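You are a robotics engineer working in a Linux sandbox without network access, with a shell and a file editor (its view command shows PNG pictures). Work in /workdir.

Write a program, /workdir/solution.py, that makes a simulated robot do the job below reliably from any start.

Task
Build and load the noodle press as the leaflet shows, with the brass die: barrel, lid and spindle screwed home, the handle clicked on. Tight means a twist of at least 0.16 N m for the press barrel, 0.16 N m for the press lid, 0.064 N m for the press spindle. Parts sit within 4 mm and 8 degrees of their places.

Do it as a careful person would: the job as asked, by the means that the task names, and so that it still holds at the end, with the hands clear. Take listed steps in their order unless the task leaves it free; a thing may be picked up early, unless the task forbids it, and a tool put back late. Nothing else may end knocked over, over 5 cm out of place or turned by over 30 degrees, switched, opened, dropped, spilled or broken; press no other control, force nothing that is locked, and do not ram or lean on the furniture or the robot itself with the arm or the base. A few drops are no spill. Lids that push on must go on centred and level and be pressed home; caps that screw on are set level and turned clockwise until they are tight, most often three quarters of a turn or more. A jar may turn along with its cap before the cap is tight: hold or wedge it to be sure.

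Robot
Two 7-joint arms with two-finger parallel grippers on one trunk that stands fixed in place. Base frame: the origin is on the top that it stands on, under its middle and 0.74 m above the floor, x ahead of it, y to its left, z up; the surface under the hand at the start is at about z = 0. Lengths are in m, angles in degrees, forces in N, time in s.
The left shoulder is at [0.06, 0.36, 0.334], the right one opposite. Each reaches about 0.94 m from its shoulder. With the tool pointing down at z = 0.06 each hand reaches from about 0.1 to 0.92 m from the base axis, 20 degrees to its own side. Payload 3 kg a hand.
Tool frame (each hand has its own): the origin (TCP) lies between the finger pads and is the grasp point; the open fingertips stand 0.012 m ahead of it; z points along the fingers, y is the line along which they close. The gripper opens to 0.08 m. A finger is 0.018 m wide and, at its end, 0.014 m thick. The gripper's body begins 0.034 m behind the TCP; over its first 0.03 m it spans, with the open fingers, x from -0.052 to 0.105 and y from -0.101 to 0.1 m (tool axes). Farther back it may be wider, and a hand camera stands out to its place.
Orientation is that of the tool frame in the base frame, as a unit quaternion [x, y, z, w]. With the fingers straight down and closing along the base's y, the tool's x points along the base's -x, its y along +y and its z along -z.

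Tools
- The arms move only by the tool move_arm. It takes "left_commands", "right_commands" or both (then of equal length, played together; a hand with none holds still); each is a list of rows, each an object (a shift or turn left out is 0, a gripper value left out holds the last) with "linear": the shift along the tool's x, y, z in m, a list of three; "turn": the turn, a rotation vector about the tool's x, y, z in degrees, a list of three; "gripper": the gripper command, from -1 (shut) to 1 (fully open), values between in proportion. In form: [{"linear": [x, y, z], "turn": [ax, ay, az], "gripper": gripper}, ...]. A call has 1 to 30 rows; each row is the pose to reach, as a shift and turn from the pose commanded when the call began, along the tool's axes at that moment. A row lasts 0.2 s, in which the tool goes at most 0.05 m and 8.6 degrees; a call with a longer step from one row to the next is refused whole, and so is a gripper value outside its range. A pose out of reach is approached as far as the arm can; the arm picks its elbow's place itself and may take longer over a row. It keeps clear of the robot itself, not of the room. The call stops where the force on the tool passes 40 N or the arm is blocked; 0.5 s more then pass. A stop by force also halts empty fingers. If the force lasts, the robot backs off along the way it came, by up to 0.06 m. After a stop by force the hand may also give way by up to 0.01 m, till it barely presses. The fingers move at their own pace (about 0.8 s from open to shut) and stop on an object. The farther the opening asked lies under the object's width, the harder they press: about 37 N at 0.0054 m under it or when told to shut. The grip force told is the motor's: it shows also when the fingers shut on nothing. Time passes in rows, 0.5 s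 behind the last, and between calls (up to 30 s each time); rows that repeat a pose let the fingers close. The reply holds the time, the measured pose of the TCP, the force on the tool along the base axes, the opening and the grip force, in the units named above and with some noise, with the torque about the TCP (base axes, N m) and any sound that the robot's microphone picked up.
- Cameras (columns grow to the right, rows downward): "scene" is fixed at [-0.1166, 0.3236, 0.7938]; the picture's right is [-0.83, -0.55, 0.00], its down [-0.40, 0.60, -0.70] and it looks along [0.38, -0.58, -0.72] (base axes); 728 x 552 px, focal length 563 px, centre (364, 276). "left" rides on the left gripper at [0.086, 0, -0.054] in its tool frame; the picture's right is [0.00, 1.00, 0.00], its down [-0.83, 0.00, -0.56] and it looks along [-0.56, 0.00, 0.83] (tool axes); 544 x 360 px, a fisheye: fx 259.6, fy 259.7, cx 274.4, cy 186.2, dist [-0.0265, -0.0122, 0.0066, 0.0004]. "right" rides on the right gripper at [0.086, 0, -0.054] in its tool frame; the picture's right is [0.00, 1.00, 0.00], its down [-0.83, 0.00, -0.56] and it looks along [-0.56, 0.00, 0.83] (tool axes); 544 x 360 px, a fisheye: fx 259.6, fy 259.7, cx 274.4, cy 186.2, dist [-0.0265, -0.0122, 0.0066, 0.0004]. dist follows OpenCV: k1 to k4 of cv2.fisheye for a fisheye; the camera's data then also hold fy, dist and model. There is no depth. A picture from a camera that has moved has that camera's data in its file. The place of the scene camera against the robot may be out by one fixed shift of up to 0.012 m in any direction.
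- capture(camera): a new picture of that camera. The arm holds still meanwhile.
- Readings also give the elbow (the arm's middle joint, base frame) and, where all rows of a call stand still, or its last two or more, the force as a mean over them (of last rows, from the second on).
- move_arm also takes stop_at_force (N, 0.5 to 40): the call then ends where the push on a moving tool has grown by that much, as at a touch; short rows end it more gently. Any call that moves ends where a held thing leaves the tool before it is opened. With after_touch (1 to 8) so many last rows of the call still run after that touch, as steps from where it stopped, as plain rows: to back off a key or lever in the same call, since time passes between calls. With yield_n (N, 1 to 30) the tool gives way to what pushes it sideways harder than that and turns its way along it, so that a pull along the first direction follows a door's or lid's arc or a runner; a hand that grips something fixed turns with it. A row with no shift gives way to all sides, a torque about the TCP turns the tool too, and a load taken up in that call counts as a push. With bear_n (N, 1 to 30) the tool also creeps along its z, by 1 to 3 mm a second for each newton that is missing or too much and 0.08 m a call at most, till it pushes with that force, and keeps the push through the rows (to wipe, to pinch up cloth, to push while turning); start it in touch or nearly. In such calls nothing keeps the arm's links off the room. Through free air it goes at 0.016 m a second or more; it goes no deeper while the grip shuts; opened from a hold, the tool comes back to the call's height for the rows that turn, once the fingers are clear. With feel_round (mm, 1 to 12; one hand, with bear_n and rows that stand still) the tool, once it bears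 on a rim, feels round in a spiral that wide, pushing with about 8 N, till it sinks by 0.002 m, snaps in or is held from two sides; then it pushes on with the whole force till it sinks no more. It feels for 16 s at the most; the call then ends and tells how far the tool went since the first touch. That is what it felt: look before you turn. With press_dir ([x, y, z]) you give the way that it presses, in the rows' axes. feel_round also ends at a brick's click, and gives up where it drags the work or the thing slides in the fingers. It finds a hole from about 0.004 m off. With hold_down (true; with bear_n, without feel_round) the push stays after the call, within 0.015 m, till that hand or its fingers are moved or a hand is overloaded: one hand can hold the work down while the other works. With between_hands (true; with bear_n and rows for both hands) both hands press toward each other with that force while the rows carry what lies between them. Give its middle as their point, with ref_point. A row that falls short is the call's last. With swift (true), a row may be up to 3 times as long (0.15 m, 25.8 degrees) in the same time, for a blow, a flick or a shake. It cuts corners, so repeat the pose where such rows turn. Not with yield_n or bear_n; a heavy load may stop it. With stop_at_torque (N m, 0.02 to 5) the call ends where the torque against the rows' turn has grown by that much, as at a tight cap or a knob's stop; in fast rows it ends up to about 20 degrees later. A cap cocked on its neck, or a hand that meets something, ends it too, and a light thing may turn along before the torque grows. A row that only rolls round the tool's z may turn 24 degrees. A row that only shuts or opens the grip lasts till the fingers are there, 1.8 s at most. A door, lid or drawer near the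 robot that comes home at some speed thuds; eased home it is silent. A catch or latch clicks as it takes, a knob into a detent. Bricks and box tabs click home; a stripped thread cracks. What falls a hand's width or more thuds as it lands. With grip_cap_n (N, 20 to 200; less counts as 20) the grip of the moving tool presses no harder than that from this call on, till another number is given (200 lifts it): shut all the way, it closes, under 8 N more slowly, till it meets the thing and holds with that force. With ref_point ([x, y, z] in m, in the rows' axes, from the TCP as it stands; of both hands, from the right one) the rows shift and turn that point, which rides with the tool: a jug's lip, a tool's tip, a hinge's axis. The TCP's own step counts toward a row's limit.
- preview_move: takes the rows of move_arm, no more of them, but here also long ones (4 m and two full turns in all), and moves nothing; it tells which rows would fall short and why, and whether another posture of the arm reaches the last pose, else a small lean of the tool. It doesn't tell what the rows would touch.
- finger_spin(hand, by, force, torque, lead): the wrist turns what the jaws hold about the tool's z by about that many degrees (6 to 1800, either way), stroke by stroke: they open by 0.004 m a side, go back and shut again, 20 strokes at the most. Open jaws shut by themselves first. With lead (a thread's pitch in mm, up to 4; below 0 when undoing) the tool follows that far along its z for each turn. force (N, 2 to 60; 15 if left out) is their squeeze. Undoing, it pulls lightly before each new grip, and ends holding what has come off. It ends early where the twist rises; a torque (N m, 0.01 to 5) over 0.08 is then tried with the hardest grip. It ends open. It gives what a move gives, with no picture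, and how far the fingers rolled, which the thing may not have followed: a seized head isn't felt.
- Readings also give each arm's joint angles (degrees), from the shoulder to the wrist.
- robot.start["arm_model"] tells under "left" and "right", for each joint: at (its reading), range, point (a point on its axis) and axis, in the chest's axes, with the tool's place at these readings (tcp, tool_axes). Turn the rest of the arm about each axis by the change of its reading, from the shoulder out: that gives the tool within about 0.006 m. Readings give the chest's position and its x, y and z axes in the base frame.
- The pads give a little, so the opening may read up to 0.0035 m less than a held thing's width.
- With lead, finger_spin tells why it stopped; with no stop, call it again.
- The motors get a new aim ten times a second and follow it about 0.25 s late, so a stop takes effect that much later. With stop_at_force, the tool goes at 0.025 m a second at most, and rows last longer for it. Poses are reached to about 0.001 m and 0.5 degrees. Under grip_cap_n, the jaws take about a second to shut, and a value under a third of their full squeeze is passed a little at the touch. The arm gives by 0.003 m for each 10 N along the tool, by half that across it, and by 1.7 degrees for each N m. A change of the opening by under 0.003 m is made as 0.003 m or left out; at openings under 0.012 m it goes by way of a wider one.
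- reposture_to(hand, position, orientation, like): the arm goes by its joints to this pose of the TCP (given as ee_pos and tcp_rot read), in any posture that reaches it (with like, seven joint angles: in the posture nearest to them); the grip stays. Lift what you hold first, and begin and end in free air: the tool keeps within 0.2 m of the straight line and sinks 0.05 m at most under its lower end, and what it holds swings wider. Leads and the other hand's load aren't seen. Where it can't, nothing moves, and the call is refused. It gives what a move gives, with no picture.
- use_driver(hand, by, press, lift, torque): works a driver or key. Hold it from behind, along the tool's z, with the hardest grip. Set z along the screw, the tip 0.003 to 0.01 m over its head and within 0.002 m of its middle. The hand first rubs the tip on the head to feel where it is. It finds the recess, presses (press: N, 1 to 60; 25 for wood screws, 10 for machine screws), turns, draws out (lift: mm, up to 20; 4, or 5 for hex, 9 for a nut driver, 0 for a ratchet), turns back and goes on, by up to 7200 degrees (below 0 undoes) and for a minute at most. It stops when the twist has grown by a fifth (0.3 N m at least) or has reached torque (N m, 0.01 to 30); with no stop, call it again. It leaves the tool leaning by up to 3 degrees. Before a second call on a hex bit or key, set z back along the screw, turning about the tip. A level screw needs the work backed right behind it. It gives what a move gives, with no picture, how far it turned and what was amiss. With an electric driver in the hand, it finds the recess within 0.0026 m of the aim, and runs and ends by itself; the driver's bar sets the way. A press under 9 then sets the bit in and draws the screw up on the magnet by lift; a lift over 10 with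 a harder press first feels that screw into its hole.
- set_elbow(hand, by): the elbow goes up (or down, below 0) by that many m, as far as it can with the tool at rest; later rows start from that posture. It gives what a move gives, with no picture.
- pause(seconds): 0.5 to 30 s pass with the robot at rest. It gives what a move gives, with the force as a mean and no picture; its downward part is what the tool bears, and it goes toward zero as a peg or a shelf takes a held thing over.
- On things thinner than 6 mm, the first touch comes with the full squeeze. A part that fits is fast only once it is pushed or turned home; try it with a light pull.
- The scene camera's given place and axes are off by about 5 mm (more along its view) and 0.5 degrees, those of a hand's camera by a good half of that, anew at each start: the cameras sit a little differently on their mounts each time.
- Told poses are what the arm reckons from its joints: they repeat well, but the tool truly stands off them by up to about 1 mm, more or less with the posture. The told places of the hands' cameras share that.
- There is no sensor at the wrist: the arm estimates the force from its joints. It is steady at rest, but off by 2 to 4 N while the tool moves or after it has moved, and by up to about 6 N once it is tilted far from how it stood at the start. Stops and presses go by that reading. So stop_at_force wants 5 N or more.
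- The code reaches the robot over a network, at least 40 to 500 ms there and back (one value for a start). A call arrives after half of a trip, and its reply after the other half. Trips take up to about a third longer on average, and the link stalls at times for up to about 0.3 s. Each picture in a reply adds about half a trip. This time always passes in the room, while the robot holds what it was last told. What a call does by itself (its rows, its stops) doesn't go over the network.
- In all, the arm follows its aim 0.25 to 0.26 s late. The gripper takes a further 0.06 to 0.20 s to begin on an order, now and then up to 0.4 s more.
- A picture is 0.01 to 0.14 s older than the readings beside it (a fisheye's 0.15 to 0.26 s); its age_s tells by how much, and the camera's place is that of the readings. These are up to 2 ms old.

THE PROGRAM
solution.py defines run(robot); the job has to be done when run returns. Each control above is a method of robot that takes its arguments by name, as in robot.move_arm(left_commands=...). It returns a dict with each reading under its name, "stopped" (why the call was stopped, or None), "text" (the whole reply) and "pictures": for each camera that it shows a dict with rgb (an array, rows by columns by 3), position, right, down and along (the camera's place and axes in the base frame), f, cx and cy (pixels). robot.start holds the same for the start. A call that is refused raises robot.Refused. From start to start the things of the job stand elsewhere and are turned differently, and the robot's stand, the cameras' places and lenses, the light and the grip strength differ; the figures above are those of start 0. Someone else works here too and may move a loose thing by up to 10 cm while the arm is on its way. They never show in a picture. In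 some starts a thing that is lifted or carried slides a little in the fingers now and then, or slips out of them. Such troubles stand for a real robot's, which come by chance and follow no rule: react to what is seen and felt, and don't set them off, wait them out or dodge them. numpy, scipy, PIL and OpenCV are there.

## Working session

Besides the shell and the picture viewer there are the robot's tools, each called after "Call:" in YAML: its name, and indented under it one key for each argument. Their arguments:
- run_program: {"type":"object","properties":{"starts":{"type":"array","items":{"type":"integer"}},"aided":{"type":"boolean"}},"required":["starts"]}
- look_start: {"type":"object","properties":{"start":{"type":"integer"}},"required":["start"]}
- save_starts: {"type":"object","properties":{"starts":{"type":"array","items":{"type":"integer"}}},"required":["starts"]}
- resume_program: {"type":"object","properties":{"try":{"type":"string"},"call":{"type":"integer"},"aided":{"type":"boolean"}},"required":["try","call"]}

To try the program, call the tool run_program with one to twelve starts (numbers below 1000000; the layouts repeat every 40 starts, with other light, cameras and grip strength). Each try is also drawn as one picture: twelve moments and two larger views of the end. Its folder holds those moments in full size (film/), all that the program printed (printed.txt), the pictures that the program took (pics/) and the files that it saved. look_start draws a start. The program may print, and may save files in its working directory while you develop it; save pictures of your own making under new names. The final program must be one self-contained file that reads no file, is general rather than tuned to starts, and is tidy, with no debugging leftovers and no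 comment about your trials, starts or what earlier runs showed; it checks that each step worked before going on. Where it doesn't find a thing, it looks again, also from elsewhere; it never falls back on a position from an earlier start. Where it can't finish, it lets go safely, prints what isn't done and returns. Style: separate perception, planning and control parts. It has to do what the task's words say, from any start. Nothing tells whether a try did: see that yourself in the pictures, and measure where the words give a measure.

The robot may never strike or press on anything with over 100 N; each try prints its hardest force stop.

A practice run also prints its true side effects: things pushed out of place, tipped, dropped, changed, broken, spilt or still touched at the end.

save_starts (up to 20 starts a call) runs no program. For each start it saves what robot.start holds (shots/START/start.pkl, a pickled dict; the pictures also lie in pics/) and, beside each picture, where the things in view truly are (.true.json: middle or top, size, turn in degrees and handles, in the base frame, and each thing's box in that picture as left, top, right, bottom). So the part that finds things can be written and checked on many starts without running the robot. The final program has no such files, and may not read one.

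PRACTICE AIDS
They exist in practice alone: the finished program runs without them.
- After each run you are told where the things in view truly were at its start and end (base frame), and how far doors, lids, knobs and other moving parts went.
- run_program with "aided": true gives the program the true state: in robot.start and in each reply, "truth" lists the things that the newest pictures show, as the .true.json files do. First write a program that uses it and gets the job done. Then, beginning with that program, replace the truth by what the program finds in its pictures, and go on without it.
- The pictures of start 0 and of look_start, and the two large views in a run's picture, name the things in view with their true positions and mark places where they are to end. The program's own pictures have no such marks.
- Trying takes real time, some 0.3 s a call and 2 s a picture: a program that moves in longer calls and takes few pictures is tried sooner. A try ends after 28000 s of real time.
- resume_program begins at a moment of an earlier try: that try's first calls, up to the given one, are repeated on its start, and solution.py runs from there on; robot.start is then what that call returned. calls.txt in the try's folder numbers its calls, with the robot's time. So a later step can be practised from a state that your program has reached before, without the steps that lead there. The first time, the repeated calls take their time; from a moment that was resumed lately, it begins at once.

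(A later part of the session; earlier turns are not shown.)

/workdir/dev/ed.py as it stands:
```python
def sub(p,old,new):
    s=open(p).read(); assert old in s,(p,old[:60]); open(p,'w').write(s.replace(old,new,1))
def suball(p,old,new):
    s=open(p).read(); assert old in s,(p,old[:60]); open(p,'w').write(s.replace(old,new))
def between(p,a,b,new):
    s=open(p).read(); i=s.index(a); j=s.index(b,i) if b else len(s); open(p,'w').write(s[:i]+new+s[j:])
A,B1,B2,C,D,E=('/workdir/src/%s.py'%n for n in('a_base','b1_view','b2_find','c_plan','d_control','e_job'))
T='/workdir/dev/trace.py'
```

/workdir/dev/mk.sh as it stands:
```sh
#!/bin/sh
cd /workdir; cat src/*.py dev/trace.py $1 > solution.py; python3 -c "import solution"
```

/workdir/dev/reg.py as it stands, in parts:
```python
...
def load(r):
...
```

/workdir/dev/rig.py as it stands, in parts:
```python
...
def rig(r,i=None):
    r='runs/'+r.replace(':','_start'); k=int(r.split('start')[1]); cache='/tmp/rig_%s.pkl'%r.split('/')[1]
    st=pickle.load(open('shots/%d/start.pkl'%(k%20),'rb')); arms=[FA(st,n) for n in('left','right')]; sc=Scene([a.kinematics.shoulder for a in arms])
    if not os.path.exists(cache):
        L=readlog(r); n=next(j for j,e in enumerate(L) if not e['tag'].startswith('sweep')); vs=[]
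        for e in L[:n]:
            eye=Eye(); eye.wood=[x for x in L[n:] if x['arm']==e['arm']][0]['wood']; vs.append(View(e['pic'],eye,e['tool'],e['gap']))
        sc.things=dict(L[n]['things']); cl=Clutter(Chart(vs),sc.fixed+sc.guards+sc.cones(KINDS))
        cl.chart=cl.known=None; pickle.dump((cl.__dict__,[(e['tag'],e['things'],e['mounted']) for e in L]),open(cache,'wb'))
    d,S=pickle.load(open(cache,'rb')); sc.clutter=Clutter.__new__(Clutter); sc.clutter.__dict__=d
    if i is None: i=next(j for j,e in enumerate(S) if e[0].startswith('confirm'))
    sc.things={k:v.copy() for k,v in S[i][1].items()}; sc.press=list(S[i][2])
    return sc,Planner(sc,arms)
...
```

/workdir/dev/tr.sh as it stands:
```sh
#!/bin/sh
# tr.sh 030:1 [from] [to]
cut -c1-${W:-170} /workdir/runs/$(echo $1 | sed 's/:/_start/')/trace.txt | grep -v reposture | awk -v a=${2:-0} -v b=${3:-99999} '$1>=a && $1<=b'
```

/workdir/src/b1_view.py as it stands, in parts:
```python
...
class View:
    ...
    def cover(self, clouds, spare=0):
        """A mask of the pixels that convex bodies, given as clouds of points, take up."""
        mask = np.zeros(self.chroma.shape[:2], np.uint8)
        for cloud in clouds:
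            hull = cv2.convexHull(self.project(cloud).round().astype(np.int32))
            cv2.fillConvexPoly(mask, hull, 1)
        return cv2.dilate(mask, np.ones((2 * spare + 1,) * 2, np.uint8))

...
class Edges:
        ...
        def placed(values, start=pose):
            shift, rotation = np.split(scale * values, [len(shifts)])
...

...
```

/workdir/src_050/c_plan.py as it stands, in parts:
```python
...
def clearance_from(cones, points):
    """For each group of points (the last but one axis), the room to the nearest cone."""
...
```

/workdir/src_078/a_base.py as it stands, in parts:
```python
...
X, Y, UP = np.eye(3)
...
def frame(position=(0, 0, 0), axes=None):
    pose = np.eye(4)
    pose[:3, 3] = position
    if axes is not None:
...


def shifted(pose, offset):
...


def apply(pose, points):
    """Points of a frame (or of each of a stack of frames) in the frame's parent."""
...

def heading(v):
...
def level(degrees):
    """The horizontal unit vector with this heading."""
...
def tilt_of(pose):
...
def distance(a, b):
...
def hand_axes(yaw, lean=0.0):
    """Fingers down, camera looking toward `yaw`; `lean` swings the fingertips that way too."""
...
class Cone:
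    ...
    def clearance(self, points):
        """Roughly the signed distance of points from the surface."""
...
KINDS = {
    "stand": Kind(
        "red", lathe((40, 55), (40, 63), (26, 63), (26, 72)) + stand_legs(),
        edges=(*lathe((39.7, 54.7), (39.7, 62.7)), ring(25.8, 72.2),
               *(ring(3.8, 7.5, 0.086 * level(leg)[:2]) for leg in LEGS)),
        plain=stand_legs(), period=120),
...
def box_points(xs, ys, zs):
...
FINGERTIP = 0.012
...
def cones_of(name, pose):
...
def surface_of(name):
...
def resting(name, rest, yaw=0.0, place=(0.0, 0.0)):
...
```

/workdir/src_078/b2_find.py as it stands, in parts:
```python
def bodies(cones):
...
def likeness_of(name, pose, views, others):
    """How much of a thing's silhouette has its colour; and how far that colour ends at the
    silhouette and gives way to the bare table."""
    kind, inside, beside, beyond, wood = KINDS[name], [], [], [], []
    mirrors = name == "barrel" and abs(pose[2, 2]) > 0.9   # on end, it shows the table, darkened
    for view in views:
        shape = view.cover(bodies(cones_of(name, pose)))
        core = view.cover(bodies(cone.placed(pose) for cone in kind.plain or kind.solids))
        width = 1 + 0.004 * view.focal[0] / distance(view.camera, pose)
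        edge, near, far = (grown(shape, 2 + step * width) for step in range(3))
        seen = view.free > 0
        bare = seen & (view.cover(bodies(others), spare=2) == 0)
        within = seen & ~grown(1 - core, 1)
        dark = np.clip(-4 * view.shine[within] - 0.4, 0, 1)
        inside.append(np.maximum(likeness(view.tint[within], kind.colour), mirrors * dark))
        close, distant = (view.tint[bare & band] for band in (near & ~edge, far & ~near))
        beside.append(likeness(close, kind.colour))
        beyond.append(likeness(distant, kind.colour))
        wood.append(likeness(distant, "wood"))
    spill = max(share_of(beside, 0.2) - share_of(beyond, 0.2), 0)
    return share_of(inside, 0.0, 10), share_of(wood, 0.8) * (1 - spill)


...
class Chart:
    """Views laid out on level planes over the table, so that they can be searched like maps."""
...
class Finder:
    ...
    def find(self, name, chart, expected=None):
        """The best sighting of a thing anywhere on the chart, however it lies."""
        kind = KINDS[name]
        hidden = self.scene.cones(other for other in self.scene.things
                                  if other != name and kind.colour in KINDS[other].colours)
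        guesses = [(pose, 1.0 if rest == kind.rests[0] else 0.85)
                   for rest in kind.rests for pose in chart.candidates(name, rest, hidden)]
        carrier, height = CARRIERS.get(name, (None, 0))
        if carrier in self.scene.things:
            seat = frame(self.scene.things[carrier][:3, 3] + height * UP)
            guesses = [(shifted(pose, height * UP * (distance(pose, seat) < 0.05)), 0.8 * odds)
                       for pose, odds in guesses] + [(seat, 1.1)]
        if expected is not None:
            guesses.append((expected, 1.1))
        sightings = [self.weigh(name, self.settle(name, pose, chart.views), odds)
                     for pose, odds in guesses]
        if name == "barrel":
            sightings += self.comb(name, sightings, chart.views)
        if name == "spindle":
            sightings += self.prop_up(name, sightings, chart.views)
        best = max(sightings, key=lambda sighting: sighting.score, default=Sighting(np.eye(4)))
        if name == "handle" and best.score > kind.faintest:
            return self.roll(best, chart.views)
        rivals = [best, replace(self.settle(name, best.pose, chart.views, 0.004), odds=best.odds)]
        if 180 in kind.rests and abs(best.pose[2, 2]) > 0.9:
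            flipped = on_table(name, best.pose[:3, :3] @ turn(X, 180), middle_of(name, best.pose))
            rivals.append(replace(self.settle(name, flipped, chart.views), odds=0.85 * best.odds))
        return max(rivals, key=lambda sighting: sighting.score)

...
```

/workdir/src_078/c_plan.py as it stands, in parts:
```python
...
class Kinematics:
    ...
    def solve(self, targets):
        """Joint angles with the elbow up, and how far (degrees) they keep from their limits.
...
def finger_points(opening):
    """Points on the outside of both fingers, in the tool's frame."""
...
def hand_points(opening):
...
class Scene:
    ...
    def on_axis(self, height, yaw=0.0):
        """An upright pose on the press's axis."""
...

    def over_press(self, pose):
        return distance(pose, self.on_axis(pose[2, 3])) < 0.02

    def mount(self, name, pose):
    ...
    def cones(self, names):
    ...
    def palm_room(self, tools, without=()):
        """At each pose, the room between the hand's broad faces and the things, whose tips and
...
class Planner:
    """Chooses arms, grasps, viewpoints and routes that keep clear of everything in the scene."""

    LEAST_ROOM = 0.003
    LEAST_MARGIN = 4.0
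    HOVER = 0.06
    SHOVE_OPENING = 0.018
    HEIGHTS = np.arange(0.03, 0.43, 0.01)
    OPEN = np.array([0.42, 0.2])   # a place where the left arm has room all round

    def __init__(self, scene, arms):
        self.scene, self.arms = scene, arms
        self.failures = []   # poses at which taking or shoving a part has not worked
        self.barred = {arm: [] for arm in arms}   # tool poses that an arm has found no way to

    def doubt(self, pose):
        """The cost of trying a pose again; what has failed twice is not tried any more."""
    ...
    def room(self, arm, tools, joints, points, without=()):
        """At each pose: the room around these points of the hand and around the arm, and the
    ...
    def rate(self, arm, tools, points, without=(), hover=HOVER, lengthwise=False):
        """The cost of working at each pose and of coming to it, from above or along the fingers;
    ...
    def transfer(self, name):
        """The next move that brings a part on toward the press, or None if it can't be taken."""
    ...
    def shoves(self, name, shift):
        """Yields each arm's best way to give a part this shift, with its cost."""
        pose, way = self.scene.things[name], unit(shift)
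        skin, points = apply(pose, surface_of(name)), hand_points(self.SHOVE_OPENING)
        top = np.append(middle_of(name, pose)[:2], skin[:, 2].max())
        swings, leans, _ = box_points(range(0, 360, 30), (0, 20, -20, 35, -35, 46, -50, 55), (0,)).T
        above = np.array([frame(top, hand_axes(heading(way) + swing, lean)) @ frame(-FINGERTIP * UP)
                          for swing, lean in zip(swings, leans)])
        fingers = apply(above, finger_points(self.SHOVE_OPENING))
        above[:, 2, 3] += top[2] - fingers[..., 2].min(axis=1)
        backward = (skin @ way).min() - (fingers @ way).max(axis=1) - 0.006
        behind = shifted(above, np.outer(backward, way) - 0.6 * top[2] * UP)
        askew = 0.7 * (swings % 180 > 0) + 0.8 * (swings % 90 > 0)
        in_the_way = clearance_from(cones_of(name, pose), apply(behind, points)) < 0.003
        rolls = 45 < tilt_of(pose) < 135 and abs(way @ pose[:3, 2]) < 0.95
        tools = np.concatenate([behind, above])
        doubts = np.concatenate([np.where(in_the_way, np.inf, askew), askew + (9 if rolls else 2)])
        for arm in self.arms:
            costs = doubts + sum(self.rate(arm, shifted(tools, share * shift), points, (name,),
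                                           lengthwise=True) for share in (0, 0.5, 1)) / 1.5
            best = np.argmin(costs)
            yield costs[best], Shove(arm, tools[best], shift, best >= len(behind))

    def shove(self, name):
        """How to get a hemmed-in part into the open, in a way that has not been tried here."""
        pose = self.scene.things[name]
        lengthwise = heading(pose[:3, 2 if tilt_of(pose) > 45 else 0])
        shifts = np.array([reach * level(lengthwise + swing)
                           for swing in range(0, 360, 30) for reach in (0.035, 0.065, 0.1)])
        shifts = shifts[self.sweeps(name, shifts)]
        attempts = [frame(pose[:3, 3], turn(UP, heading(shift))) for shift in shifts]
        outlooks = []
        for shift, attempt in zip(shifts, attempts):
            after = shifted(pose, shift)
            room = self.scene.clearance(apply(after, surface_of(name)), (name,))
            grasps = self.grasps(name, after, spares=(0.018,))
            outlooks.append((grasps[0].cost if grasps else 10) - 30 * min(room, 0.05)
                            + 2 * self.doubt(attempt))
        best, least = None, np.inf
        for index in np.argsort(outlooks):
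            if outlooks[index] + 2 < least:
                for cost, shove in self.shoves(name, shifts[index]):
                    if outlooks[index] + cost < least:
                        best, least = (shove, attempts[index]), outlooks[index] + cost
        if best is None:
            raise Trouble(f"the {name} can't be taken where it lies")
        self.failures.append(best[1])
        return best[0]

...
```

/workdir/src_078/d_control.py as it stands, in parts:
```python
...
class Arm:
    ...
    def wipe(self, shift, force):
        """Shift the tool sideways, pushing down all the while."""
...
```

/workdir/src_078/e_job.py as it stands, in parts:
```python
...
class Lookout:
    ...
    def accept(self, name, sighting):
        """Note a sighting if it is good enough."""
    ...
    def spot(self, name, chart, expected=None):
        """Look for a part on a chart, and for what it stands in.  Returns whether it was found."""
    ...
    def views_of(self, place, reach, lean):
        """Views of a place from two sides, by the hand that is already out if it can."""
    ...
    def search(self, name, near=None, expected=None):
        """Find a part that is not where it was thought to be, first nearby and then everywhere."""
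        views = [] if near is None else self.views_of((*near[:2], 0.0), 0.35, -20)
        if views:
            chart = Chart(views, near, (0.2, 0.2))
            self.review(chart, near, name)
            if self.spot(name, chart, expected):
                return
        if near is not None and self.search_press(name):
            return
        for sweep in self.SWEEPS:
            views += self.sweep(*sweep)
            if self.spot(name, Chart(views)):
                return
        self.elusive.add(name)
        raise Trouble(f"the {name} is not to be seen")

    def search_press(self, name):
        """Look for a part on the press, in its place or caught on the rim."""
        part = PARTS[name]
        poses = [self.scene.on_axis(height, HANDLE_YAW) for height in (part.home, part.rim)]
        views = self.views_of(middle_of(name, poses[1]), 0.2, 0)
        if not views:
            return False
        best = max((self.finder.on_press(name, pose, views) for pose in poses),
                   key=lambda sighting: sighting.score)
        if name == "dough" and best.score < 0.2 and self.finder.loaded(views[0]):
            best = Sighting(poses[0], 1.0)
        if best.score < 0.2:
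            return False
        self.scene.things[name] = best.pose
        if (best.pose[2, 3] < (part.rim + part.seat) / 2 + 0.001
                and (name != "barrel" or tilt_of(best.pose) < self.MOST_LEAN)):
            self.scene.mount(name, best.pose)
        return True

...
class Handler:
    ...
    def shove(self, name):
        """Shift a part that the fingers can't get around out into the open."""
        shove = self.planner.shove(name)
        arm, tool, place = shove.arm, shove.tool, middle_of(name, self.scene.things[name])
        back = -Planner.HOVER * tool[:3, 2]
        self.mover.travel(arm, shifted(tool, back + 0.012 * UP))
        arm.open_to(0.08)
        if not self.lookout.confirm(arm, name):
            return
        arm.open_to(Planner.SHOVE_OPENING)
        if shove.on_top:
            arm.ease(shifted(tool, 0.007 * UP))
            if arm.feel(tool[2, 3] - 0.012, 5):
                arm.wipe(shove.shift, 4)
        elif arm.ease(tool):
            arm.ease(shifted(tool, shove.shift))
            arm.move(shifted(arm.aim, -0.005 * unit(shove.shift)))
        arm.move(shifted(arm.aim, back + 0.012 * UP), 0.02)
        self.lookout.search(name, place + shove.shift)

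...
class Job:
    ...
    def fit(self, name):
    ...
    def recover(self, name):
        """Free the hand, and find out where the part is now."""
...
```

```bash
cd /workdir && python3 - <<'EOF'
exec(open('/workdir/dev/ed.py').read())
sub(C,'''        swings, leans, _ = box_points(range(0, 360, 30), (0, 20, -20, 35, -35, 46, -50, 55), (0,)).T
        above = np.array([frame(top, hand_axes(heading(way) + swing, lean)) @ frame(-FINGERTIP * UP)
                          for swing, lean in zip(swings, leans)])
''','''        swings, leans, _ = box_points(range(0, 360, 30), self.SHOVE_LEANS, (0,)).T
        shorts = FINGERTIP + 0.012 * (leans < -55)   # reaching in flat, only to its near side
        above = np.array([frame(top, hand_axes(heading(way) + swing, lean)) @ frame(-short * UP)
                          for swing, lean, short in zip(swings, leans, shorts)])
''')
sub(C,'''    SHOVE_OPENING = 0.018
''','''    SHOVE_OPENING = 0.018
    SHOVE_LEANS = (0, 20, -20, 35, -35, 46, -50, 55, -62, -70)
''')
EOF
cat > dev/u2.py <<'EOF'
import sys; sys.path.insert(0,'/workdir/dev')
from rig import *
run,name=sys.argv[1:3]
sc,pl=rig(run); sc,pl=rig(run,next(j for j,e in enumerate(pickle.load(open('/tmp/rig_%s.pkl'%run.replace(':','_start'),'rb'))[1]) if e[0]=='confirm '+name))
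c=sc.things['stand'][:2,3]; print(c,sc.press)
for r,a in eval(sys.argv[3]):
    pose=resting(name,0,0,c+r/1000*level(a)[:2]); sc.things[name]=pose; pl.failures=[]
    if sc.clearance(apply(pose,surface_of(name)),(name,),False)<0: continue
    t0=time.process_time(); out=[]
    for k in range(3):
        t=pl.transfer(name)
        if t: out.append('GRASP'); break
        try: s=pl.shove(name)
        except Trouble: out.append('STUCK'); break
        out.append('%s %s lean %.0f yaw %.0f shift %.0f@%.0f'%(s.arm.name,'top' if s.on_top else 'push',180-tilt_of(s.tool),heading(-s.tool[:3,2]),1000*np.linalg.norm(s.shift),heading(s.shift)))
        sc.things[name]=shifted(sc.things[name],s.shift)
    print(r,a,out,'%.0fs'%(time.process_time()-t0),flush=True)
EOF
timeout 550 python3 dev/u2.py 080:39 die "[(0,0),(12,78),(33,62),(15,0),(15,180),(15,-60),(25,120),(30,0),(30,180),(30,-60),(45,60),(45,180)]" > /tmp/a.log & timeout 550 python3 dev/u2.py 076:147 piston "[(0,0),(12,78),(33,62),(15,0),(15,180),(15,-60),(25,120),(30,0),(30,180),(30,-60),(45,60),(45,180)]" > /tmp/b.log; wait; cat /tmp/a.log /tmp/b.log
```

```text
[0.3111 0.1402] ['stand']
0 0 ['STUCK'] 6s
12 78 ['left push lean 50 yaw 60 shift 35@-150', 'right top lean 50 yaw 180 shift 65@180', 'GRASP'] 15s
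33 62 ['left top lean 35 yaw 60 shift 65@60', 'GRASP'] 6s
15 0 ['STUCK'] 6s
15 180 ['right push lean 50 yaw 180 shift 35@30', 'left top lean 50 yaw 60 shift 100@90', 'GRASP'] 19s
15 -60 ['STUCK'] 7s
25 120 ['left push lean 50 yaw 60 shift 35@180', 'right top lean 20 yaw -180 shift 100@-150', 'GRASP'] 17s
30 0 ['STUCK'] 7s
30 180 ['right top lean 35 yaw 180 shift 65@180', 'GRASP'] 8s
30 -60 ['left top lean 35 yaw -60 shift 35@-60', 'GRASP'] 7s
45 60 ['right top lean 20 yaw 60 shift 65@60', 'GRASP'] 8s
45 180 ['right top lean 20 yaw 180 shift 65@180', 'GRASP'] 9s
[ 0.3106 -0.1616] ['stand', 'die', 'barrel', 'dough']
0 0 ['STUCK'] 6s
12 78 ['right top lean 62 yaw 60 shift 100@60', 'GRASP'] 7s
33 62 ['left top lean 46 yaw 60 shift 100@60', 'GRASP'] 8s
15 0 ['STUCK'] 8s
15 180 ['STUCK'] 10s
15 -60 ['STUCK'] 10s
25 120 ['STUCK'] 9s
30 0 ['right top lean 62 yaw -0 shift 100@90', 'GRASP'] 6s
30 180 ['STUCK'] 10s
30 -60 ['STUCK'] 7s
45 60 ['left top lean 35 yaw 60 shift 100@60', 'GRASP'] 9s
45 180 ['right push lean 50 yaw 150 shift 35@30', 'STUCK'] 20s
```

```bash
cd /workdir && cat > dev/u3.py <<'EOF'
import sys; sys.path.insert(0,'/workdir/dev')
from rig import *
run,name=sys.argv[1:3]
sc,pl=rig(run); sc,pl=rig(run,next(j for j,e in enumerate(pickle.load(open('/tmp/rig_%s.pkl'%run.replace(':','_start'),'rb'))[1]) if e[0]=='confirm '+name))
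c=sc.things['stand'][:2,3]; print(c,heading(sc.things['stand'][:3,0]),{k:v[:2,3] for k,v in sc.things.items()})
pose=resting(name,0,0,c); sc.things[name]=pose; pts=hand_points(.018); top=np.append(c,KINDS[name].height)
for yaw in (60,180,-60):
  for lean in (-55,-62,-70,-76):
    t=frame(top,hand_axes(yaw,lean))@frame(-0.024*UP); t[2,3]+=top[2]-apply(t,finger_points(.018))[:,2].min(); T=t[None]
    s='yaw %d lean %d pts %.3f stand %.3f palm %.3f'%(yaw,lean,sc.clearance(apply(T,pts),(name,))[0],clearance_from(sc.cones(sc.press),apply(T,pts))[0],sc.palm_room(T,(name,))[0])
    for arm in pl.arms:
        q,m=arm.kinematics.solve(T); room,low=pl.room(arm,T,q,pts,(name,)); s+=' | %s m %.0f room %.3f low %.3f cost %.1f'%(arm.name[0],m[0],room[0],low[0],pl.rate(arm,T,pts,(name,),lengthwise=True)[0])
    print(s)
EOF
python3 dev/u3.py 080:39 die; python3 dev/u3.py 076:147 piston; sed -n 1,97p src/c_plan.py
```

```text
[0.3111 0.1402] 0.011222783603266407 {'stand': array([0.3111, 0.1402]), 'saucer': array([0.3932, 0.4319]), 'block': array([ 0.3845, -0.0421]), 'die': array([0.3949, 0.2158]), 'barrel': array([0.5177, 0.3086]), 'dough': array([0.3936, 0.4322]), 'piston': array([0.394 , 0.0634]), 'lid': array([ 0.1813, -0.043 ]), 'spindle': array([ 0.3842, -0.0422]), 'handle': array([ 0.5034, -0.2516])}
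yaw 60 lean -55 pts -0.000 stand -0.000 palm 0.000 | l m 71 room -0.000 low 0.010 cost inf | r m 8 room -0.000 low 0.010 cost inf
yaw 60 lean -62 pts 0.003 stand 0.003 palm 0.003 | l m 72 room 0.003 low 0.001 cost inf | r m -1 room 0.003 low 0.001 cost inf
yaw 60 lean -70 pts 0.002 stand 0.007 palm 0.008 | l m 67 room 0.002 low -0.009 cost inf | r m -1 room 0.002 low -0.009 cost inf
yaw 60 lean -76 pts -0.007 stand 0.010 palm 0.012 | l m 63 room -0.013 low -0.015 cost inf | r m -1 room -0.007 low -0.015 cost inf
yaw 180 lean -55 pts -0.000 stand -0.000 palm 0.000 | l m -1 room -0.000 low 0.010 cost inf | r m 62 room -0.000 low 0.010 cost inf
yaw 180 lean -62 pts 0.003 stand 0.003 palm 0.003 | l m 3 room 0.003 low 0.001 cost inf | r m 60 room 0.003 low 0.001 cost inf
yaw 180 lean -70 pts 0.007 stand 0.007 palm 0.008 | l m 20 room 0.007 low -0.009 cost inf | r m 57 room 0.007 low -0.009 cost inf
yaw 180 lean -76 pts 0.010 stand 0.010 palm 0.012 | l m 24 room 0.010 low -0.015 cost inf | r m 54 room 0.010 low -0.015 cost inf
yaw -60 lean -55 pts -0.003 stand -0.000 palm 0.000 | l m 64 room -0.003 low 0.010 cost inf | r m 64 room -0.003 low 0.010 cost inf
yaw -60 lean -62 pts -0.005 stand 0.003 palm 0.003 | l m 59 room -0.014 low 0.001 cost inf | r m 61 room -0.014 low 0.001 cost inf
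yaw -60 lean -70 pts -0.003 stand 0.007 palm 0.002 | l m 54 room -0.019 low -0.009 cost inf | r m -1 room -0.017 low -0.009 cost inf
yaw -60 lean -76 pts -0.011 stand 0.010 palm 0.000 | l m 49 room -0.015 low -0.015 cost inf | r m -1 room -0.014 low -0.015 cost inf
[ 0.3106 -0.1616] 0.042509970538248426 {'stand': array([ 0.3106, -0.1616]), 'saucer': array([0.373 , 0.1871]), 'block': array([ 0.4222, -0.2951]), 'die': array([ 0.3106, -0.1616]), 'dough': array([ 0.3106, -0.1616]), 'piston': array([ 0.1506, -0.0988]), 'lid': array([ 0.2168, -0.4822]), 'spindle': array([ 0.4213, -0.2943]), 'handle': array([ 0.4876, -0.5   ]), 'barrel': array([ 0.3106, -0.1616])}
yaw 60 lean -55 pts -0.012 stand -0.012 palm 0.003 | l m 64 room -0.012 low 0.020 cost inf | r m 67 room -0.012 low 0.020 cost inf
yaw 60 lean -62 pts -0.007 stand -0.007 palm 0.005 | l m 62 room -0.007 low 0.011 cost inf | r m 62 room -0.007 low 0.011 cost inf
yaw 60 lean -70 pts 0.003 stand 0.003 palm 0.009 | l m -1 room 0.003 low 0.001 cost inf | r m 57 room 0.003 low 0.001 cost inf
yaw 60 lean -76 pts 0.005 stand 0.005 palm 0.012 | l m -1 room 0.005 low -0.005 cost inf | r m 53 room 0.005 low -0.005 cost inf
yaw 180 lean -55 pts -0.012 stand -0.012 palm 0.003 | l m 62 room -0.012 low 0.020 cost inf | r m -1 room -0.012 low 0.020 cost inf
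yaw 180 lean -62 pts -0.007 stand -0.007 palm 0.005 | l m 60 room -0.007 low 0.011 cost inf | r m 3 room -0.007 low 0.011 cost inf
yaw 180 lean -70 pts 0.003 stand 0.003 palm 0.009 | l m 56 room 0.003 low 0.001 cost inf | r m 18 room 0.003 low 0.001 cost inf
yaw 180 lean -76 pts 0.005 stand 0.005 palm 0.012 | l m 54 room 0.005 low -0.005 cost inf | r m 25 room 0.005 low -0.005 cost inf
yaw -60 lean -55 pts -0.012 stand -0.012 palm 0.003 | l m -1 room -0.014 low 0.020 cost inf | r m 65 room -0.012 low 0.020 cost inf
yaw -60 lean -62 pts -0.007 stand -0.007 palm 0.005 | l m -1 room -0.007 low 0.011 cost inf | r m 74 room -0.007 low 0.011 cost inf
yaw -60 lean -70 pts 0.002 stand 0.003 palm 0.009 | l m -1 room -0.010 low 0.001 cost inf | r m 69 room 0.002 low 0.001 cost inf
yaw -60 lean -76 pts -0.001 stand 0.005 palm 0.010 | l m -1 room -0.023 low -0.005 cost inf | r m 65 room -0.001 low -0.005 cost inf

# =============================================================================================
# Planning
# =============================================================================================

class Kinematics:
    """One arm's forward and inverse kinematics, for stacks of poses, from the robot's model."""

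    def __init__(self, start, name):
        model, chest = start["arm_model"][name], np.array(start["chest position"])
        self.side = 1 if name == "left" else -1
        self.at, self.limits = np.array(model["at"]), np.array(model["range"])
        self.points = np.array(model["point"]) + chest
        self.axes = unit(np.array(model["axis"]))
        self.tool = frame(np.array(model["tcp"]) + chest,
                          Rotation.from_matrix(np.array(model["tool_axes"]).T).as_matrix())
        self.shoulder = self.points[0]
        across = self.shoulder * (1, -1, 1)
        self.other_shoulder = Cone(tuple(across - 0.148 * Y), tuple(across + 0.148 * Y), 0.08, 0.08)

    def chain(self, joints):
        """The tool's poses, and a point on and the direction of every joint's axis."""
        pose = np.tile(np.eye(4), (len(joints), 1, 1))
        points, axes = [], []
        for angle, point, axis in zip((joints - self.at).T, self.points, self.axes):
            points.append(pose[:, :3, :3] @ point + pose[:, :3, 3])
            axes.append(pose[:, :3, :3] @ axis)
            step = np.tile(np.eye(4), (len(joints), 1, 1))
            step[:, :3, :3] = turn(angle[:, None] * axis, 1.0)
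            step[:, :3, 3] = point - step[:, :3, :3] @ point
            pose = pose @ step
        return pose @ self.tool, np.stack(points, 1), np.stack(axes, 1)

    def tools(self, joints):
        return self.chain(np.asarray(joints))[0]

    def solve(self, targets):
        """Joint angles with the elbow up, and how far (degrees) they keep from their limits.

        The margin is below zero where a target is out of reach.
        """
        bearing = heading(targets[:, :3, 3] - self.shoulder)
        yaw = heading(np.cross(targets[:, :3, 1], UP))
        joints = np.tile([0.0, 10.0, 0.0, 125.0, 0.0, 45.0, 0.0], (len(targets), 1))
        joints[:, 0] = -self.side * bearing
        middle = self.limits[6].mean()
        joints[:, 6] = middle + wrap(self.side * (yaw - bearing) - middle)
        for _ in range(22):
            tool, points, axes = self.chain(joints)
            twist = targets[:, :3, :3] @ np.swapaxes(tool[:, :3, :3], 1, 2)
            error = np.hstack([targets[:, :3, 3] - tool[:, :3, 3],
                               0.2 * Rotation.from_matrix(twist).as_rotvec()])
            levers = np.cross(axes, tool[:, None, :3, 3] - points)
            jacobian = np.concatenate([levers, 0.2 * axes], axis=2)
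            drift = np.zeros_like(joints)
            drift[:, 2] = -0.5 * np.radians(joints[:, 2])
            gram = np.swapaxes(jacobian, 1, 2) @ jacobian + 1e-5 * np.eye(6)
            wanted = error - np.einsum("nji,nj->ni", jacobian, drift)
            step = drift + (jacobian @ np.linalg.solve(gram, wanted[..., None]))[..., 0]
            joints = np.clip(joints + np.clip(np.degrees(step), -20, 20), *self.limits.T)
        margin = np.minimum(joints - self.limits[:, 0], self.limits[:, 1] - joints)
        margin[:, 3] = np.minimum(3 * margin[:, 3], joints[:, 3] - 40)
        return joints, np.where(np.linalg.norm(error, axis=1) < 1e-3, margin.min(axis=1), -1.0)

    def posture(self, target):
        return self.solve(target[None])[0][0]

    def links(self, joints):
        """Points along the upper arm, the forearm and the wrist."""
        tool, points, _ = self.chain(joints)
        wrist = tool[:, :3, 3] - 0.207 * tool[:, :3, 2]
        shoulder, elbow, forearm_end = points[:, 0], points[:, 3], points[:, 5]
        along = [shoulder + t * (elbow - shoulder) for t in (0, 0.33, 0.67, 1)]
        along += [elbow + t * (forearm_end - elbow) for t in (0.25, 0.5, 0.75, 1)]
        return np.stack(along + [wrist], 1)

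    def forearm(self, joints, sags):
        """Points along the forearm and in the bulge at the left of its end, with the elbow let down
        to either side by these angles."""
        tool, points, axes = self.chain(joints)
        shoulder, elbow, wrist, along = points[:, 0], points[:, 3], points[:, 5], tool[:, :3, 2]
        found = []
        for sag in sags:
            span, axis = (np.einsum("nij,nj->ni", turn(unit(wrist - shoulder), sag), each)
                          for each in (elbow - wrist, self.side * axes[:, 4]))
            aside = unit(np.cross(along, axis))
            end = tool[:, :3, 3] - 0.207 * along + 0.088 * np.cross(aside, along)
            found += [end + t * span for t in np.linspace(0, 1, 6)]
            found += [end + t * span + 0.06 * aside for t in (0, 0.2)]
        return np.stack(found, 1)

    def passing_room(self, joints):
        """How wide of the other shoulder the wrist passes on its way up from these postures."""
        wrist = self.links(joints)[:, -2:]
        wrist[..., 2] = self.shoulder[2]
        return self.other_shoulder.clearance(wrist).min(axis=1)
```

```bash
cd /workdir && python3 - <<'EOF'
exec(open('/workdir/dev/ed.py').read())
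sub(C,'''FINGERTIP + 0.012 * (leans < -55)''','''FINGERTIP + 0.015 * (leans < -55)''')
sub(C,'''-50, 55, -62, -70)''','''-50, 55, -59, -68)''')
sub(C,'''for swing in range(0, 360, 30) for reach in (0.035, 0.065, 0.1)])''','''for swing in range(0, 360, 30) for reach in (0.035, 0.065, 0.1)])''')
EOF
timeout 550 python3 dev/u2.py 080:39 die "[(0,0),(12,78),(33,62),(15,0),(15,180),(15,-60),(25,120),(30,0),(30,180),(30,-60),(45,60),(45,180)]" > /tmp/a.log & timeout 550 python3 dev/u2.py 076:147 piston "[(0,0),(12,78),(33,62),(15,0),(15,180),(15,-60),(25,120),(30,0),(30,180),(30,-60),(45,60),(45,180)]" > /tmp/b.log; wait; cat /tmp/a.log /tmp/b.log
```

```text
[0.3111 0.1402] ['stand']
0 0 ['right top lean 59 yaw 180 shift 65@180', 'GRASP'] 8s
12 78 ['left top lean 59 yaw 60 shift 65@90', 'GRASP'] 11s
33 62 ['left top lean 35 yaw 60 shift 65@60', 'GRASP'] 7s
15 0 ['STUCK'] 7s
15 180 ['left top lean 59 yaw 180 shift 65@180', 'GRASP'] 10s
15 -60 ['STUCK'] 8s
25 120 ['left push lean 50 yaw 60 shift 35@180', 'right top lean 20 yaw -180 shift 100@-150', 'GRASP'] 18s
30 0 ['STUCK'] 8s
30 180 ['right top lean 35 yaw 180 shift 65@180', 'GRASP'] 8s
30 -60 ['left top lean 35 yaw -60 shift 35@-60', 'GRASP'] 7s
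45 60 ['right top lean 20 yaw 60 shift 65@60', 'GRASP'] 8s
45 180 ['right top lean 20 yaw 180 shift 65@180', 'GRASP'] 8s
[ 0.3106 -0.1616] ['stand', 'die', 'barrel', 'dough']
0 0 ['right top lean 68 yaw 60 shift 100@60', 'GRASP'] 4s
12 78 ['right top lean 68 yaw 60 shift 100@60', 'GRASP'] 8s
33 62 ['left top lean 46 yaw 60 shift 100@60', 'GRASP'] 9s
15 0 ['right top lean 68 yaw 60 shift 100@60', 'GRASP'] 7s
15 180 ['STUCK'] 11s
15 -60 ['STUCK'] 10s
25 120 ['STUCK'] 10s
30 0 ['STUCK'] 6s
30 180 ['STUCK'] 10s
30 -60 ['STUCK'] 8s
45 60 ['left top lean 35 yaw 60 shift 100@60', 'GRASP'] 9s
45 180 ['right push lean 50 yaw 150 shift 35@30', 'right top lean 68 yaw 180 shift 100@180', 'GRASP'] 21s
```

```bash
cd /workdir && python3 - <<'EOF'
exec(open('/workdir/dev/ed.py').read())
sub(B2,'''    for view in views:
        shape = view.cover(bodies(cones_of(name, pose)))
        core = view.cover(bodies(cone.placed(pose) for cone in kind.plain or kind.solids))
''','''    top = apply(pose, surface_of(name))[:, 2].max()
    roofs = [body for body in bodies(others) if body[:, 2].min() > top]
    for view in views:
        shape, roof = view.cover(bodies(cones_of(name, pose))), view.cover(roofs, spare=1)
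        core = view.cover(bodies(cone.placed(pose) for cone in kind.plain or kind.solids))
        if np.any(core * roof):   # go by whatever shows of it
            core = shape * (1 - roof)
''')
EOF
python3 dev/u1.py
python3 - <<'EOF'
exec(open('/workdir/dev/ed.py').read())
sub(B2,'''        hidden = self.scene.cones(other for other in self.scene.things
                                  if other != name and kind.colour in KINDS[other].colours)
''','''        hidden = self.scene.cones(other for other in self.scene.things if other != name and (
            other == "stand" or kind.colour in KINDS[other].colours))
''')
EOF
python3 dev/u1.py
```

```text
[0.3111 0.1402] 0.011222783603266407
['120_right', '124_right'] [0.3261 0.1687 0.    ] 0.0 0.55 0.6495259881374327 0.89072603 0.97796136 [0.3715 0.2114 0.2592] [-0.3292 -0.0576 -0.9425]
None
left [0.0325 0.0563 0.    ] True [0.3295 0.1747 0.029 ] [-0.2868 -0.4967 -0.8192]
['129_right'] [0.3259 0.1694 0.    ] 0.0 0.61 0.6318521924566856 0.9867536 0.9871171 [0.376  0.2203 0.1001] [-0.1377 -0.3019 -0.9433]
['138_right', '142_right'] [0.3076 0.1527 0.    ] 0.0 0.0 0.13904408995128772 0.0 0.91420025 [0.2796 0.1493 0.2593] [-0.3262 -0.0589 -0.9435]
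[0.3111 0.1402] 0.011222783603266407
['120_right', '124_right'] [0.3261 0.1687 0.    ] 0.0 0.55 0.6506869687722723 0.89072603 0.97796136 [0.3715 0.2114 0.2592] [-0.3292 -0.0576 -0.9425]
None
left [0.0325 0.0563 0.    ] True [0.3296 0.1747 0.029 ] [-0.2868 -0.4967 -0.8192]
['129_right'] [0.3259 0.1694 0.    ] 0.0 0.61 0.6311847422489681 0.9867536 0.9871171 [0.376  0.2203 0.1001] [-0.1377 -0.3019 -0.9433]
['138_right', '142_right'] [0. 0. 0.] 0.0 0.0 0.0 1.0 1.0 [0.2796 0.1493 0.2593] [-0.3262 -0.0589 -0.9435]
```

```bash
cd /workdir && python3 - <<'EOF'
exec(open('/workdir/dev/ed.py').read())
sub(B2,'''        hidden = self.scene.cones(other for other in self.scene.things if other != name and (
            other == "stand" or kind.colour in KINDS[other].colours))
''','''        hidden = self.scene.cones(other for other in self.scene.things
                                  if other != name and kind.colour in KINDS[other].colours)
''')
sub(E,'''            if self.spot(name, chart, expected):
                return
        if near is not None and self.search_press(name):
            return
''','''            if self.spot(name, chart, expected):
                if self.scene.over_press(self.scene.things[name], 0.05):
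                    self.search_beneath(name)
                return
        if near is not None and self.search_press(name) or self.search_beneath(name):
            return
''')
sub(E,'''    def search_press(self, name):''','''    def search_beneath(self, name):
        """Look for a part under the stand, from low down."""
        foot = self.scene.on_axis(0.0)[:3, 3]
        views = self.views_of(foot, 0.22, 15)
        return bool(views) and self.accept(
            name, self.finder.find(name, Chart(views, foot, (0.08, 0.08))))

    def search_press(self, name):''')
sub(C,'''    def over_press(self, pose):
        return distance(pose, self.on_axis(pose[2, 3])) < 0.02
''','''    def over_press(self, pose, within=0.02):
        return distance(pose, self.on_axis(pose[2, 3])) < within
''')
EOF
grep -n "def _restore" -A3 dev/x_resume.py | head -3; python3 - <<'EOF'
import pickle
L=pickle.load(open('/workdir/runs/080_start39/log.pkl','rb')); print([(i,e['tag']) for i,e in enumerate(L[:32]) if not e['tag'].startswith(('sweep','calib'))])
EOF
sed -n 1,200p runs/079_start39/calls.txt | awk '$1>=86 && $1<=92 || $1>=104 && $1<=108'
```

```text
4:def _restore(robot):
5-    import json,sys,os
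6-    cfg=json.load(open('/workdir/dev/resume.json')); r='/workdir/runs/'+cfg['run'].replace(':','_start'); k=int(r.split('start')[1])
[(18, 'confirm die'), (19, 'close_on die'), (20, 'seating die'), (21, 'at_home die'), (22, 'confirm barrel'), (23, 'close_on barrel'), (24, 'seating barrel'), (25, 'askew barrel'), (26, 'at_home barrel'), (27, 'confirm dough'), (28, 'search dough'), (29, 'search dough'), (30, 'confirm dough'), (31, 'close_on dough')]
86 213.0 s pause
87 214.5 s pause
88 215.9 s pause
89 217.3 s move_arm
90 219.3 s move_arm
91 219.9 s preview_move
92 226.8 s move_arm
104 268.6 s move_arm
105 270.4 s move_arm
106 272.8 s move_arm
107 273.3 s preview_move
108 277.7 s move_arm
```

```bash
cd /workdir && echo '{"run":"080:39","index":18,"name":"die"}' > dev/resume.json && cat > dev/x_short.py <<'EOF'

def _body(J,cfg):
    try: J.recover(cfg['name'])
    except Trouble: pass
    J.fit(cfg['name'])
EOF
dev/mk.sh "dev/x_resume.py dev/x_short.py"
```

```text
(no output)
```

Call:
resume_program:
  try: "079_start39"
  call: 88
  aided: true

```text
start 39: the program ran to its end; ended at 477 s after 98 calls; force stops 0; side effects: none; picture: runs/081_start39/film.png
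truly, at the start (base frame, m): brass vermicelli die middle [0.393, 0.216, 0.007], turned -84.0 degrees; rice dough roll middle [0.392, 0.432, 0.034], turned 68.0 degrees; press piston middle [0.393, 0.064, 0.012], turned -9.0 degrees; press barrel middle [0.47, 0.308, 0.027], turned -179.0 degrees; press lid middle [0.18, -0.043, 0.019], turned 113.0 degrees; press spindle middle [0.383, -0.043, 0.056], turned -83.0 degrees; press handle middle [0.502, -0.252, 0.012], turned -102.0 degrees; leaflet middle [0.659, 0.196, 0.133], turned -92.0 degrees; spindle block middle [0.383, -0.042, 0.015], turned 97.0 degrees; dough saucer middle [0.392, 0.432, 0.007], turned 68.0 degrees
truly, at the end (base frame, m): brass vermicelli die middle [0.31, 0.14, 0.074], turned -20.0 degrees; rice dough roll middle [0.392, 0.432, 0.034], turned 68.0 degrees; press piston middle [0.393, 0.064, 0.012], turned -9.0 degrees; press barrel middle [0.47, 0.308, 0.027], turned -179.0 degrees; press lid middle [0.18, -0.043, 0.019], turned 113.0 degrees; press spindle middle [0.383, -0.043, 0.056], turned -83.0 degrees; press handle middle [0.502, -0.252, 0.012], turned -102.0 degrees
done
```

Call:
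resume_program:
  try: "079_start39"
  call: 106
  aided: true

```text
start 39: the program ran to its end; ended at 524 s after 95 calls; force stops 0; side effects: none; picture: runs/082_start39/film.png
truly, at the start (base frame, m): brass vermicelli die middle [0.393, 0.216, 0.007], turned -84.0 degrees; rice dough roll middle [0.392, 0.432, 0.034], turned 68.0 degrees; press piston middle [0.393, 0.064, 0.012], turned -9.0 degrees; press barrel middle [0.47, 0.308, 0.027], turned -179.0 degrees; press lid middle [0.18, -0.043, 0.019], turned 113.0 degrees; press spindle middle [0.383, -0.043, 0.056], turned -83.0 degrees; press handle middle [0.502, -0.252, 0.012], turned -102.0 degrees; leaflet middle [0.659, 0.196, 0.133], turned -92.0 degrees; spindle block middle [0.383, -0.042, 0.015], turned 97.0 degrees; dough saucer middle [0.392, 0.432, 0.007], turned 68.0 degrees
truly, at the end (base frame, m): brass vermicelli die middle [0.31, 0.14, 0.074], turned 151.0 degrees; rice dough roll middle [0.392, 0.432, 0.034], turned 68.0 degrees; press piston middle [0.393, 0.064, 0.012], turned -9.0 degrees; press barrel middle [0.47, 0.308, 0.027], turned -179.0 degrees; press lid middle [0.18, -0.043, 0.019], turned 113.0 degrees; press spindle middle [0.383, -0.043, 0.056], turned -83.0 degrees; press handle middle [0.502, -0.252, 0.012], turned -102.0 degrees
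done
```

```bash
cd /workdir && W=170 dev/tr.sh 081:39; echo; W=170 dev/tr.sh 082:39
```

```text
 215.9 RECOVER die [0.394, 0.216, 0.017]
 236.4  see 1 barrel 0.38 True err [0.4, 0.9, 0.7] tilt 93/93
 236.4  see 1 piston 0.82 True err [0.9, 0.5, 0.0] tilt 0/0
 236.4  see 1 die 0.57 True err [2.4, 0.6, 0.0] tilt 0/0
 251.9  see 3 die 0.41 True err [1.9, 0.8, 0.0] tilt 0/0
 251.9 FIT die
 251.9  plan die NONE
 251.9  shove die left top [329.4, 174.8, 29.0] [32.5, 56.3, 0.0] lean 35 swing 0 cpu 6.4
 281.5  see 4 die 0.52 True err [1.9, 1.8, 0.0] tilt 0/0
 290.9   feel True to 0.0170 at [331.7, 174.7, 29.1]  [-0.2, 1.4, 1.1]
 296.3   wipe [363.4, 231.3, 20.4] [-0.5, 0.4, -0.2]
 314.7  see 6 barrel 0.37 True err [1.6, -0.0, 0.7] tilt 93/93
 314.7  see 6 piston 0.82 True err [1.1, 1.3, 0.0] tilt 0/0
 314.7  see 6 die 0.74 True err [2.3, 0.4, 0.0] tilt 0/0
 314.7  plan die NONE
 314.7  shove die right top [338.3, 191.9, 28.4] [17.5, 30.3, 0.0] lean 20 swing 0 cpu 9.8
 349.6  see 7 die 0.61 True err [1.8, 0.1, 0.0] tilt 0/0
 359.5   feel True to 0.0164 at [337.7, 192.3, 28.7]  [-0.2, -0.9, 1.7]
 364.9   wipe [355.6, 222.8, 28.4] [0.9, -1.1, 4.5]
 378.7  see 9 barrel 0.48 True err [0.6, 0.9, 0.7] tilt 93/93
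 378.7  see 9 piston 0.84 True err [0.7, 0.3, 0.0] tilt 0/0
 378.7  see 9 die 0.76 True err [1.6, -0.3, 0.0] tilt 0/0
 378.7  plan die right press lean 15->15 open 0.062 cost 2.2 cpu 0.4
 386.1  see 10 die 0.77 True err [2.0, 0.2, 0.0] tilt 0/0
 401.5  gripped 11 0.62/1.00 moved [-0.3, 0.0, -0.1] 0.0 deg err [1.5, 0.8, 0.0] tilt 0/0 gap 0.0428 
 409.6  slide 12 0.70 [-0.0, 0.0, 0.8] 0.9 deg err [-0.5, 0.6, -0.1] tilt 1/0 (before err [-0.6, 0.7, 0.7] tilt 0/0)
 416.9   feel True to 0.0814 at [309.8, 141.0, 90.5] part z 0.0701 [-3.9, -2.0, 1.9]
 422.4    move_arm stopped in row 1 (right hand): it sank and bears again, or is held from two sides; the commanded pose is now the measured one  
 422.4   round [0.2, 0.1, 0.0] [310.0, 141.1, 90.5] part z 0.0701 [-1.9, -0.5, -0.4]
 424.4  slide 13 0.69 [1.8, -0.0, 0.9] 4.8 deg err [-0.3, -0.2, 0.6] tilt 5/7 (before err [-1.0, 1.0, 1.0] tilt 0/7)
 429.8   feel True to 0.0819 at [313.0, 141.1, 93.1] part z 0.0727 [1.2, -1.2, -0.4]
 431.7  slide 14 0.69 [1.4, 0.0, 0.8] 3.8 deg err [-0.2, 0.2, 0.6] tilt 1/1 (before err [-0.7, 1.1, 1.1] tilt 5/1)
 438.0   feel True to 0.0819 at [309.7, 140.9, 88.2] part z 0.0678 [0.2, -0.7, 0.7]
 458.3   feel False to 0.0900 at [311.1, 140.7, 93.0]  [-0.1, -3.5, 8.2]
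 461.8  on_press 15 0.71/0.98 moved [0.0, 0.0, -1.2] 0.0 deg err [1.1, 0.2, 1.2] tilt 0/0 gap 0.0558 
 476.9 END

 272.8 RECOVER die [0.351, 0.203, 0.1]
 288.5  see 1 barrel 0.35 True err [0.2, 0.3, 0.7] tilt 93/93
 288.5  see 1 piston 0.82 True err [1.0, 0.5, 0.0] tilt 0/0
 288.5  see 1 die 0.59 True err [2.2, 0.6, 0.0] tilt 0/0
 303.8  see 3 die 0.44 True err [1.8, 0.8, 0.0] tilt 0/0
 303.8 FIT die
 303.8  plan die NONE
 303.8  shove die left top [329.3, 174.7, 29.0] [32.5, 56.3, 0.0] lean 35 swing 0 cpu 5.9
 332.8  see 4 die 0.54 True err [1.9, 1.7, 0.0] tilt 0/0
 342.0   feel True to 0.0170 at [329.0, 176.1, 29.1]  [0.5, 0.1, 1.6]
 347.4   wipe [361.5, 231.8, 19.4] [-0.8, 1.0, 0.1]
 365.8  see 6 barrel 0.38 True err [1.3, 0.0, 0.7] tilt 93/93
 365.8  see 6 piston 0.80 True err [0.7, 1.2, 0.0] tilt 0/0
 365.8  see 6 die 0.67 True err [2.0, 1.1, 0.0] tilt 0/0
 384.1  see 8 die 0.63 True err [1.3, -0.1, 0.0] tilt 0/0
 384.1  plan die NONE
 384.1  shove die left top [331.8, 178.9, 29.0] [0.0, 100.0, 0.0] lean 35 swing -30 cpu 5.9
 397.5  see 9 die 0.58 True err [2.0, 1.7, 0.0] tilt 0/0
 407.4   feel True to 0.0170 at [332.2, 179.1, 29.3]  [-1.0, 0.9, 0.4]
 412.7   wipe [332.3, 278.8, 29.0] [0.1, -1.6, 2.1]
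 430.3  see 11 barrel 0.46 True err [2.3, 0.2, 0.7] tilt 93/93
 430.3  see 11 die 0.74 True err [1.5, 0.3, 0.0] tilt 0/0
 430.3  plan die right press lean 0->0 open 0.062 cost 1.8 cpu 0.4
 455.5  see 12 die 0.73 True err [0.2, -1.2, 0.0] tilt 0/0
 468.9  gripped 13 0.61/1.00 moved [-0.5, -0.0, 0.0] 0.0 deg err [-0.2, -1.6, 0.0] tilt 0/0 gap 0.0430 
 479.0  slide 14 0.56 [-0.2, 0.0, 0.6] 0.6 deg err [0.7, 0.4, -0.6] tilt 1/0 (before err [0.8, 0.1, 0.0] tilt 0/0)
 486.5   feel True to 0.0793 at [310.6, 140.7, 85.4] part z 0.0671 [-0.5, -1.8, 1.3]
 505.3   feel True to 0.0900 at [310.8, 140.5, 93.1]  [0.5, -2.2, 1.6]
 508.8  on_press 15 0.72/0.97 moved [0.0, -0.0, -0.9] 0.0 deg err [1.1, 0.2, 0.9] tilt 0/0 gap 0.0560 
 523.9 END
```

```bash
cd /workdir && python3 - <<'EOF'
exec(open('/workdir/dev/ed.py').read())
sub(E,'''arm.wipe(shove.shift, 4)''','''arm.wipe(shove.shift, 4 if name == "dough" else 9)''')
EOF
dev/mk.sh "dev/x_resume.py dev/x_short.py"; tail -22 runs/079_start39/calls.txt | tr '\n' ';'
```

```text
388 959.5 s preview_move;389 965.1 s move_arm;390 965.5 s capture;391 973.7 s move_arm;392 975.7 s move_arm;393 976.3 s preview_move;394 982.0 s move_arm;395 982.5 s capture;396 983.2 s preview_move;397 988.8 s move_arm;398 989.2 s capture;399 990.1 s preview_move;400 995.9 s move_arm;401 996.3 s capture;402 997.0 s preview_move;403 1002.6 s move_arm;404 1003.1 s capture;405 1010.8 s move_arm;406 1012.7 s move_arm;407 1013.2 s preview_move;408 1019.4 s move_arm;409 1023.5 s reposture_to;
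```

Call:
resume_program:
  try: "079_start39"
  call: 88
  aided: true

```text
start 39: the program ran to its end; ended at 404 s after 72 calls; force stops 0; side effects: none; picture: runs/083_start39/film.png
truly, at the start (base frame, m): brass vermicelli die middle [0.393, 0.216, 0.007], turned -84.0 degrees; rice dough roll middle [0.392, 0.432, 0.034], turned 68.0 degrees; press piston middle [0.393, 0.064, 0.012], turned -9.0 degrees; press barrel middle [0.47, 0.308, 0.027], turned -179.0 degrees; press lid middle [0.18, -0.043, 0.019], turned 113.0 degrees; press spindle middle [0.383, -0.043, 0.056], turned -83.0 degrees; press handle middle [0.502, -0.252, 0.012], turned -102.0 degrees; leaflet middle [0.659, 0.196, 0.133], turned -92.0 degrees; spindle block middle [0.383, -0.042, 0.015], turned 97.0 degrees; dough saucer middle [0.392, 0.432, 0.007], turned 68.0 degrees
truly, at the end (base frame, m): brass vermicelli die middle [0.31, 0.14, 0.074], turned -55.0 degrees; rice dough roll middle [0.392, 0.432, 0.034], turned 68.0 degrees; press piston middle [0.393, 0.064, 0.012], turned -9.0 degrees; press barrel middle [0.47, 0.308, 0.027], turned -179.0 degrees; press lid middle [0.18, -0.043, 0.019], turned 113.0 degrees; press spindle middle [0.383, -0.043, 0.056], turned -83.0 degrees; press handle middle [0.502, -0.252, 0.012], turned -102.0 degrees
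done
```

```bash
cd /workdir && W=170 dev/tr.sh 083:39 0 340; python3 - <<'EOF'
import pickle
L=pickle.load(open('/workdir/runs/083_start39/log.pkl','rb'))
print([(i,t['centre']) for i,e in enumerate(L) for t in e['truth'] or [] if 'brass' in t['name']][:9])
EOF
echo '{"run":"080:39","index":18,"name":"die","at":[0.36,0.2]}' > dev/resume.json
```

```text
 215.9 RECOVER die [0.394, 0.216, 0.017]
 236.4  see 1 barrel 0.39 True err [0.6, 0.9, 0.7] tilt 93/93
 236.4  see 1 piston 0.83 True err [1.0, 0.5, 0.0] tilt 0/0
 236.4  see 1 die 0.57 True err [2.3, 0.6, 0.0] tilt 0/0
 251.8  see 3 die 0.42 True err [2.0, 0.8, 0.0] tilt 0/0
 251.8 FIT die
 251.8  plan die NONE
 251.8  shove die left top [329.4, 174.7, 29.0] [32.5, 56.3, 0.0] lean 35 swing 0 cpu 6.0
 280.9  see 4 die 0.51 True err [1.8, 1.9, 0.0] tilt 0/0
 290.4   feel True to 0.0170 at [328.6, 175.2, 29.0]  [-1.5, 1.8, 1.1]
 295.8   wipe [361.0, 230.2, 29.0] [-4.0, -3.2, 11.0]
 314.2  see 6 barrel 0.39 True err [1.4, -0.1, 0.7] tilt 93/93
 314.2  see 6 piston 0.82 True err [1.0, 1.0, 0.0] tilt 0/0
 314.2  see 6 die 0.76 True err [1.4, -0.3, 0.0] tilt 0/0
 314.2  plan die right press lean 15->15 open 0.062 cost 2.1 cpu 0.3
 338.1  see 7 die 0.77 True err [0.8, 0.5, 0.0] tilt 0/0
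[(0, [0.324, 0.168, 0.007]), (1, [0.324, 0.168, 0.007]), (2, [0.324, 0.168, 0.007]), (3, [0.324, 0.168, 0.007]), (4, [0.324, 0.168, 0.007]), (5, [0.357, 0.224, 0.007]), (6, [0.357, 0.224, 0.007]), (7, [0.357, 0.224, 0.007]), (8, [0.357, 0.224, 0.007])]
```

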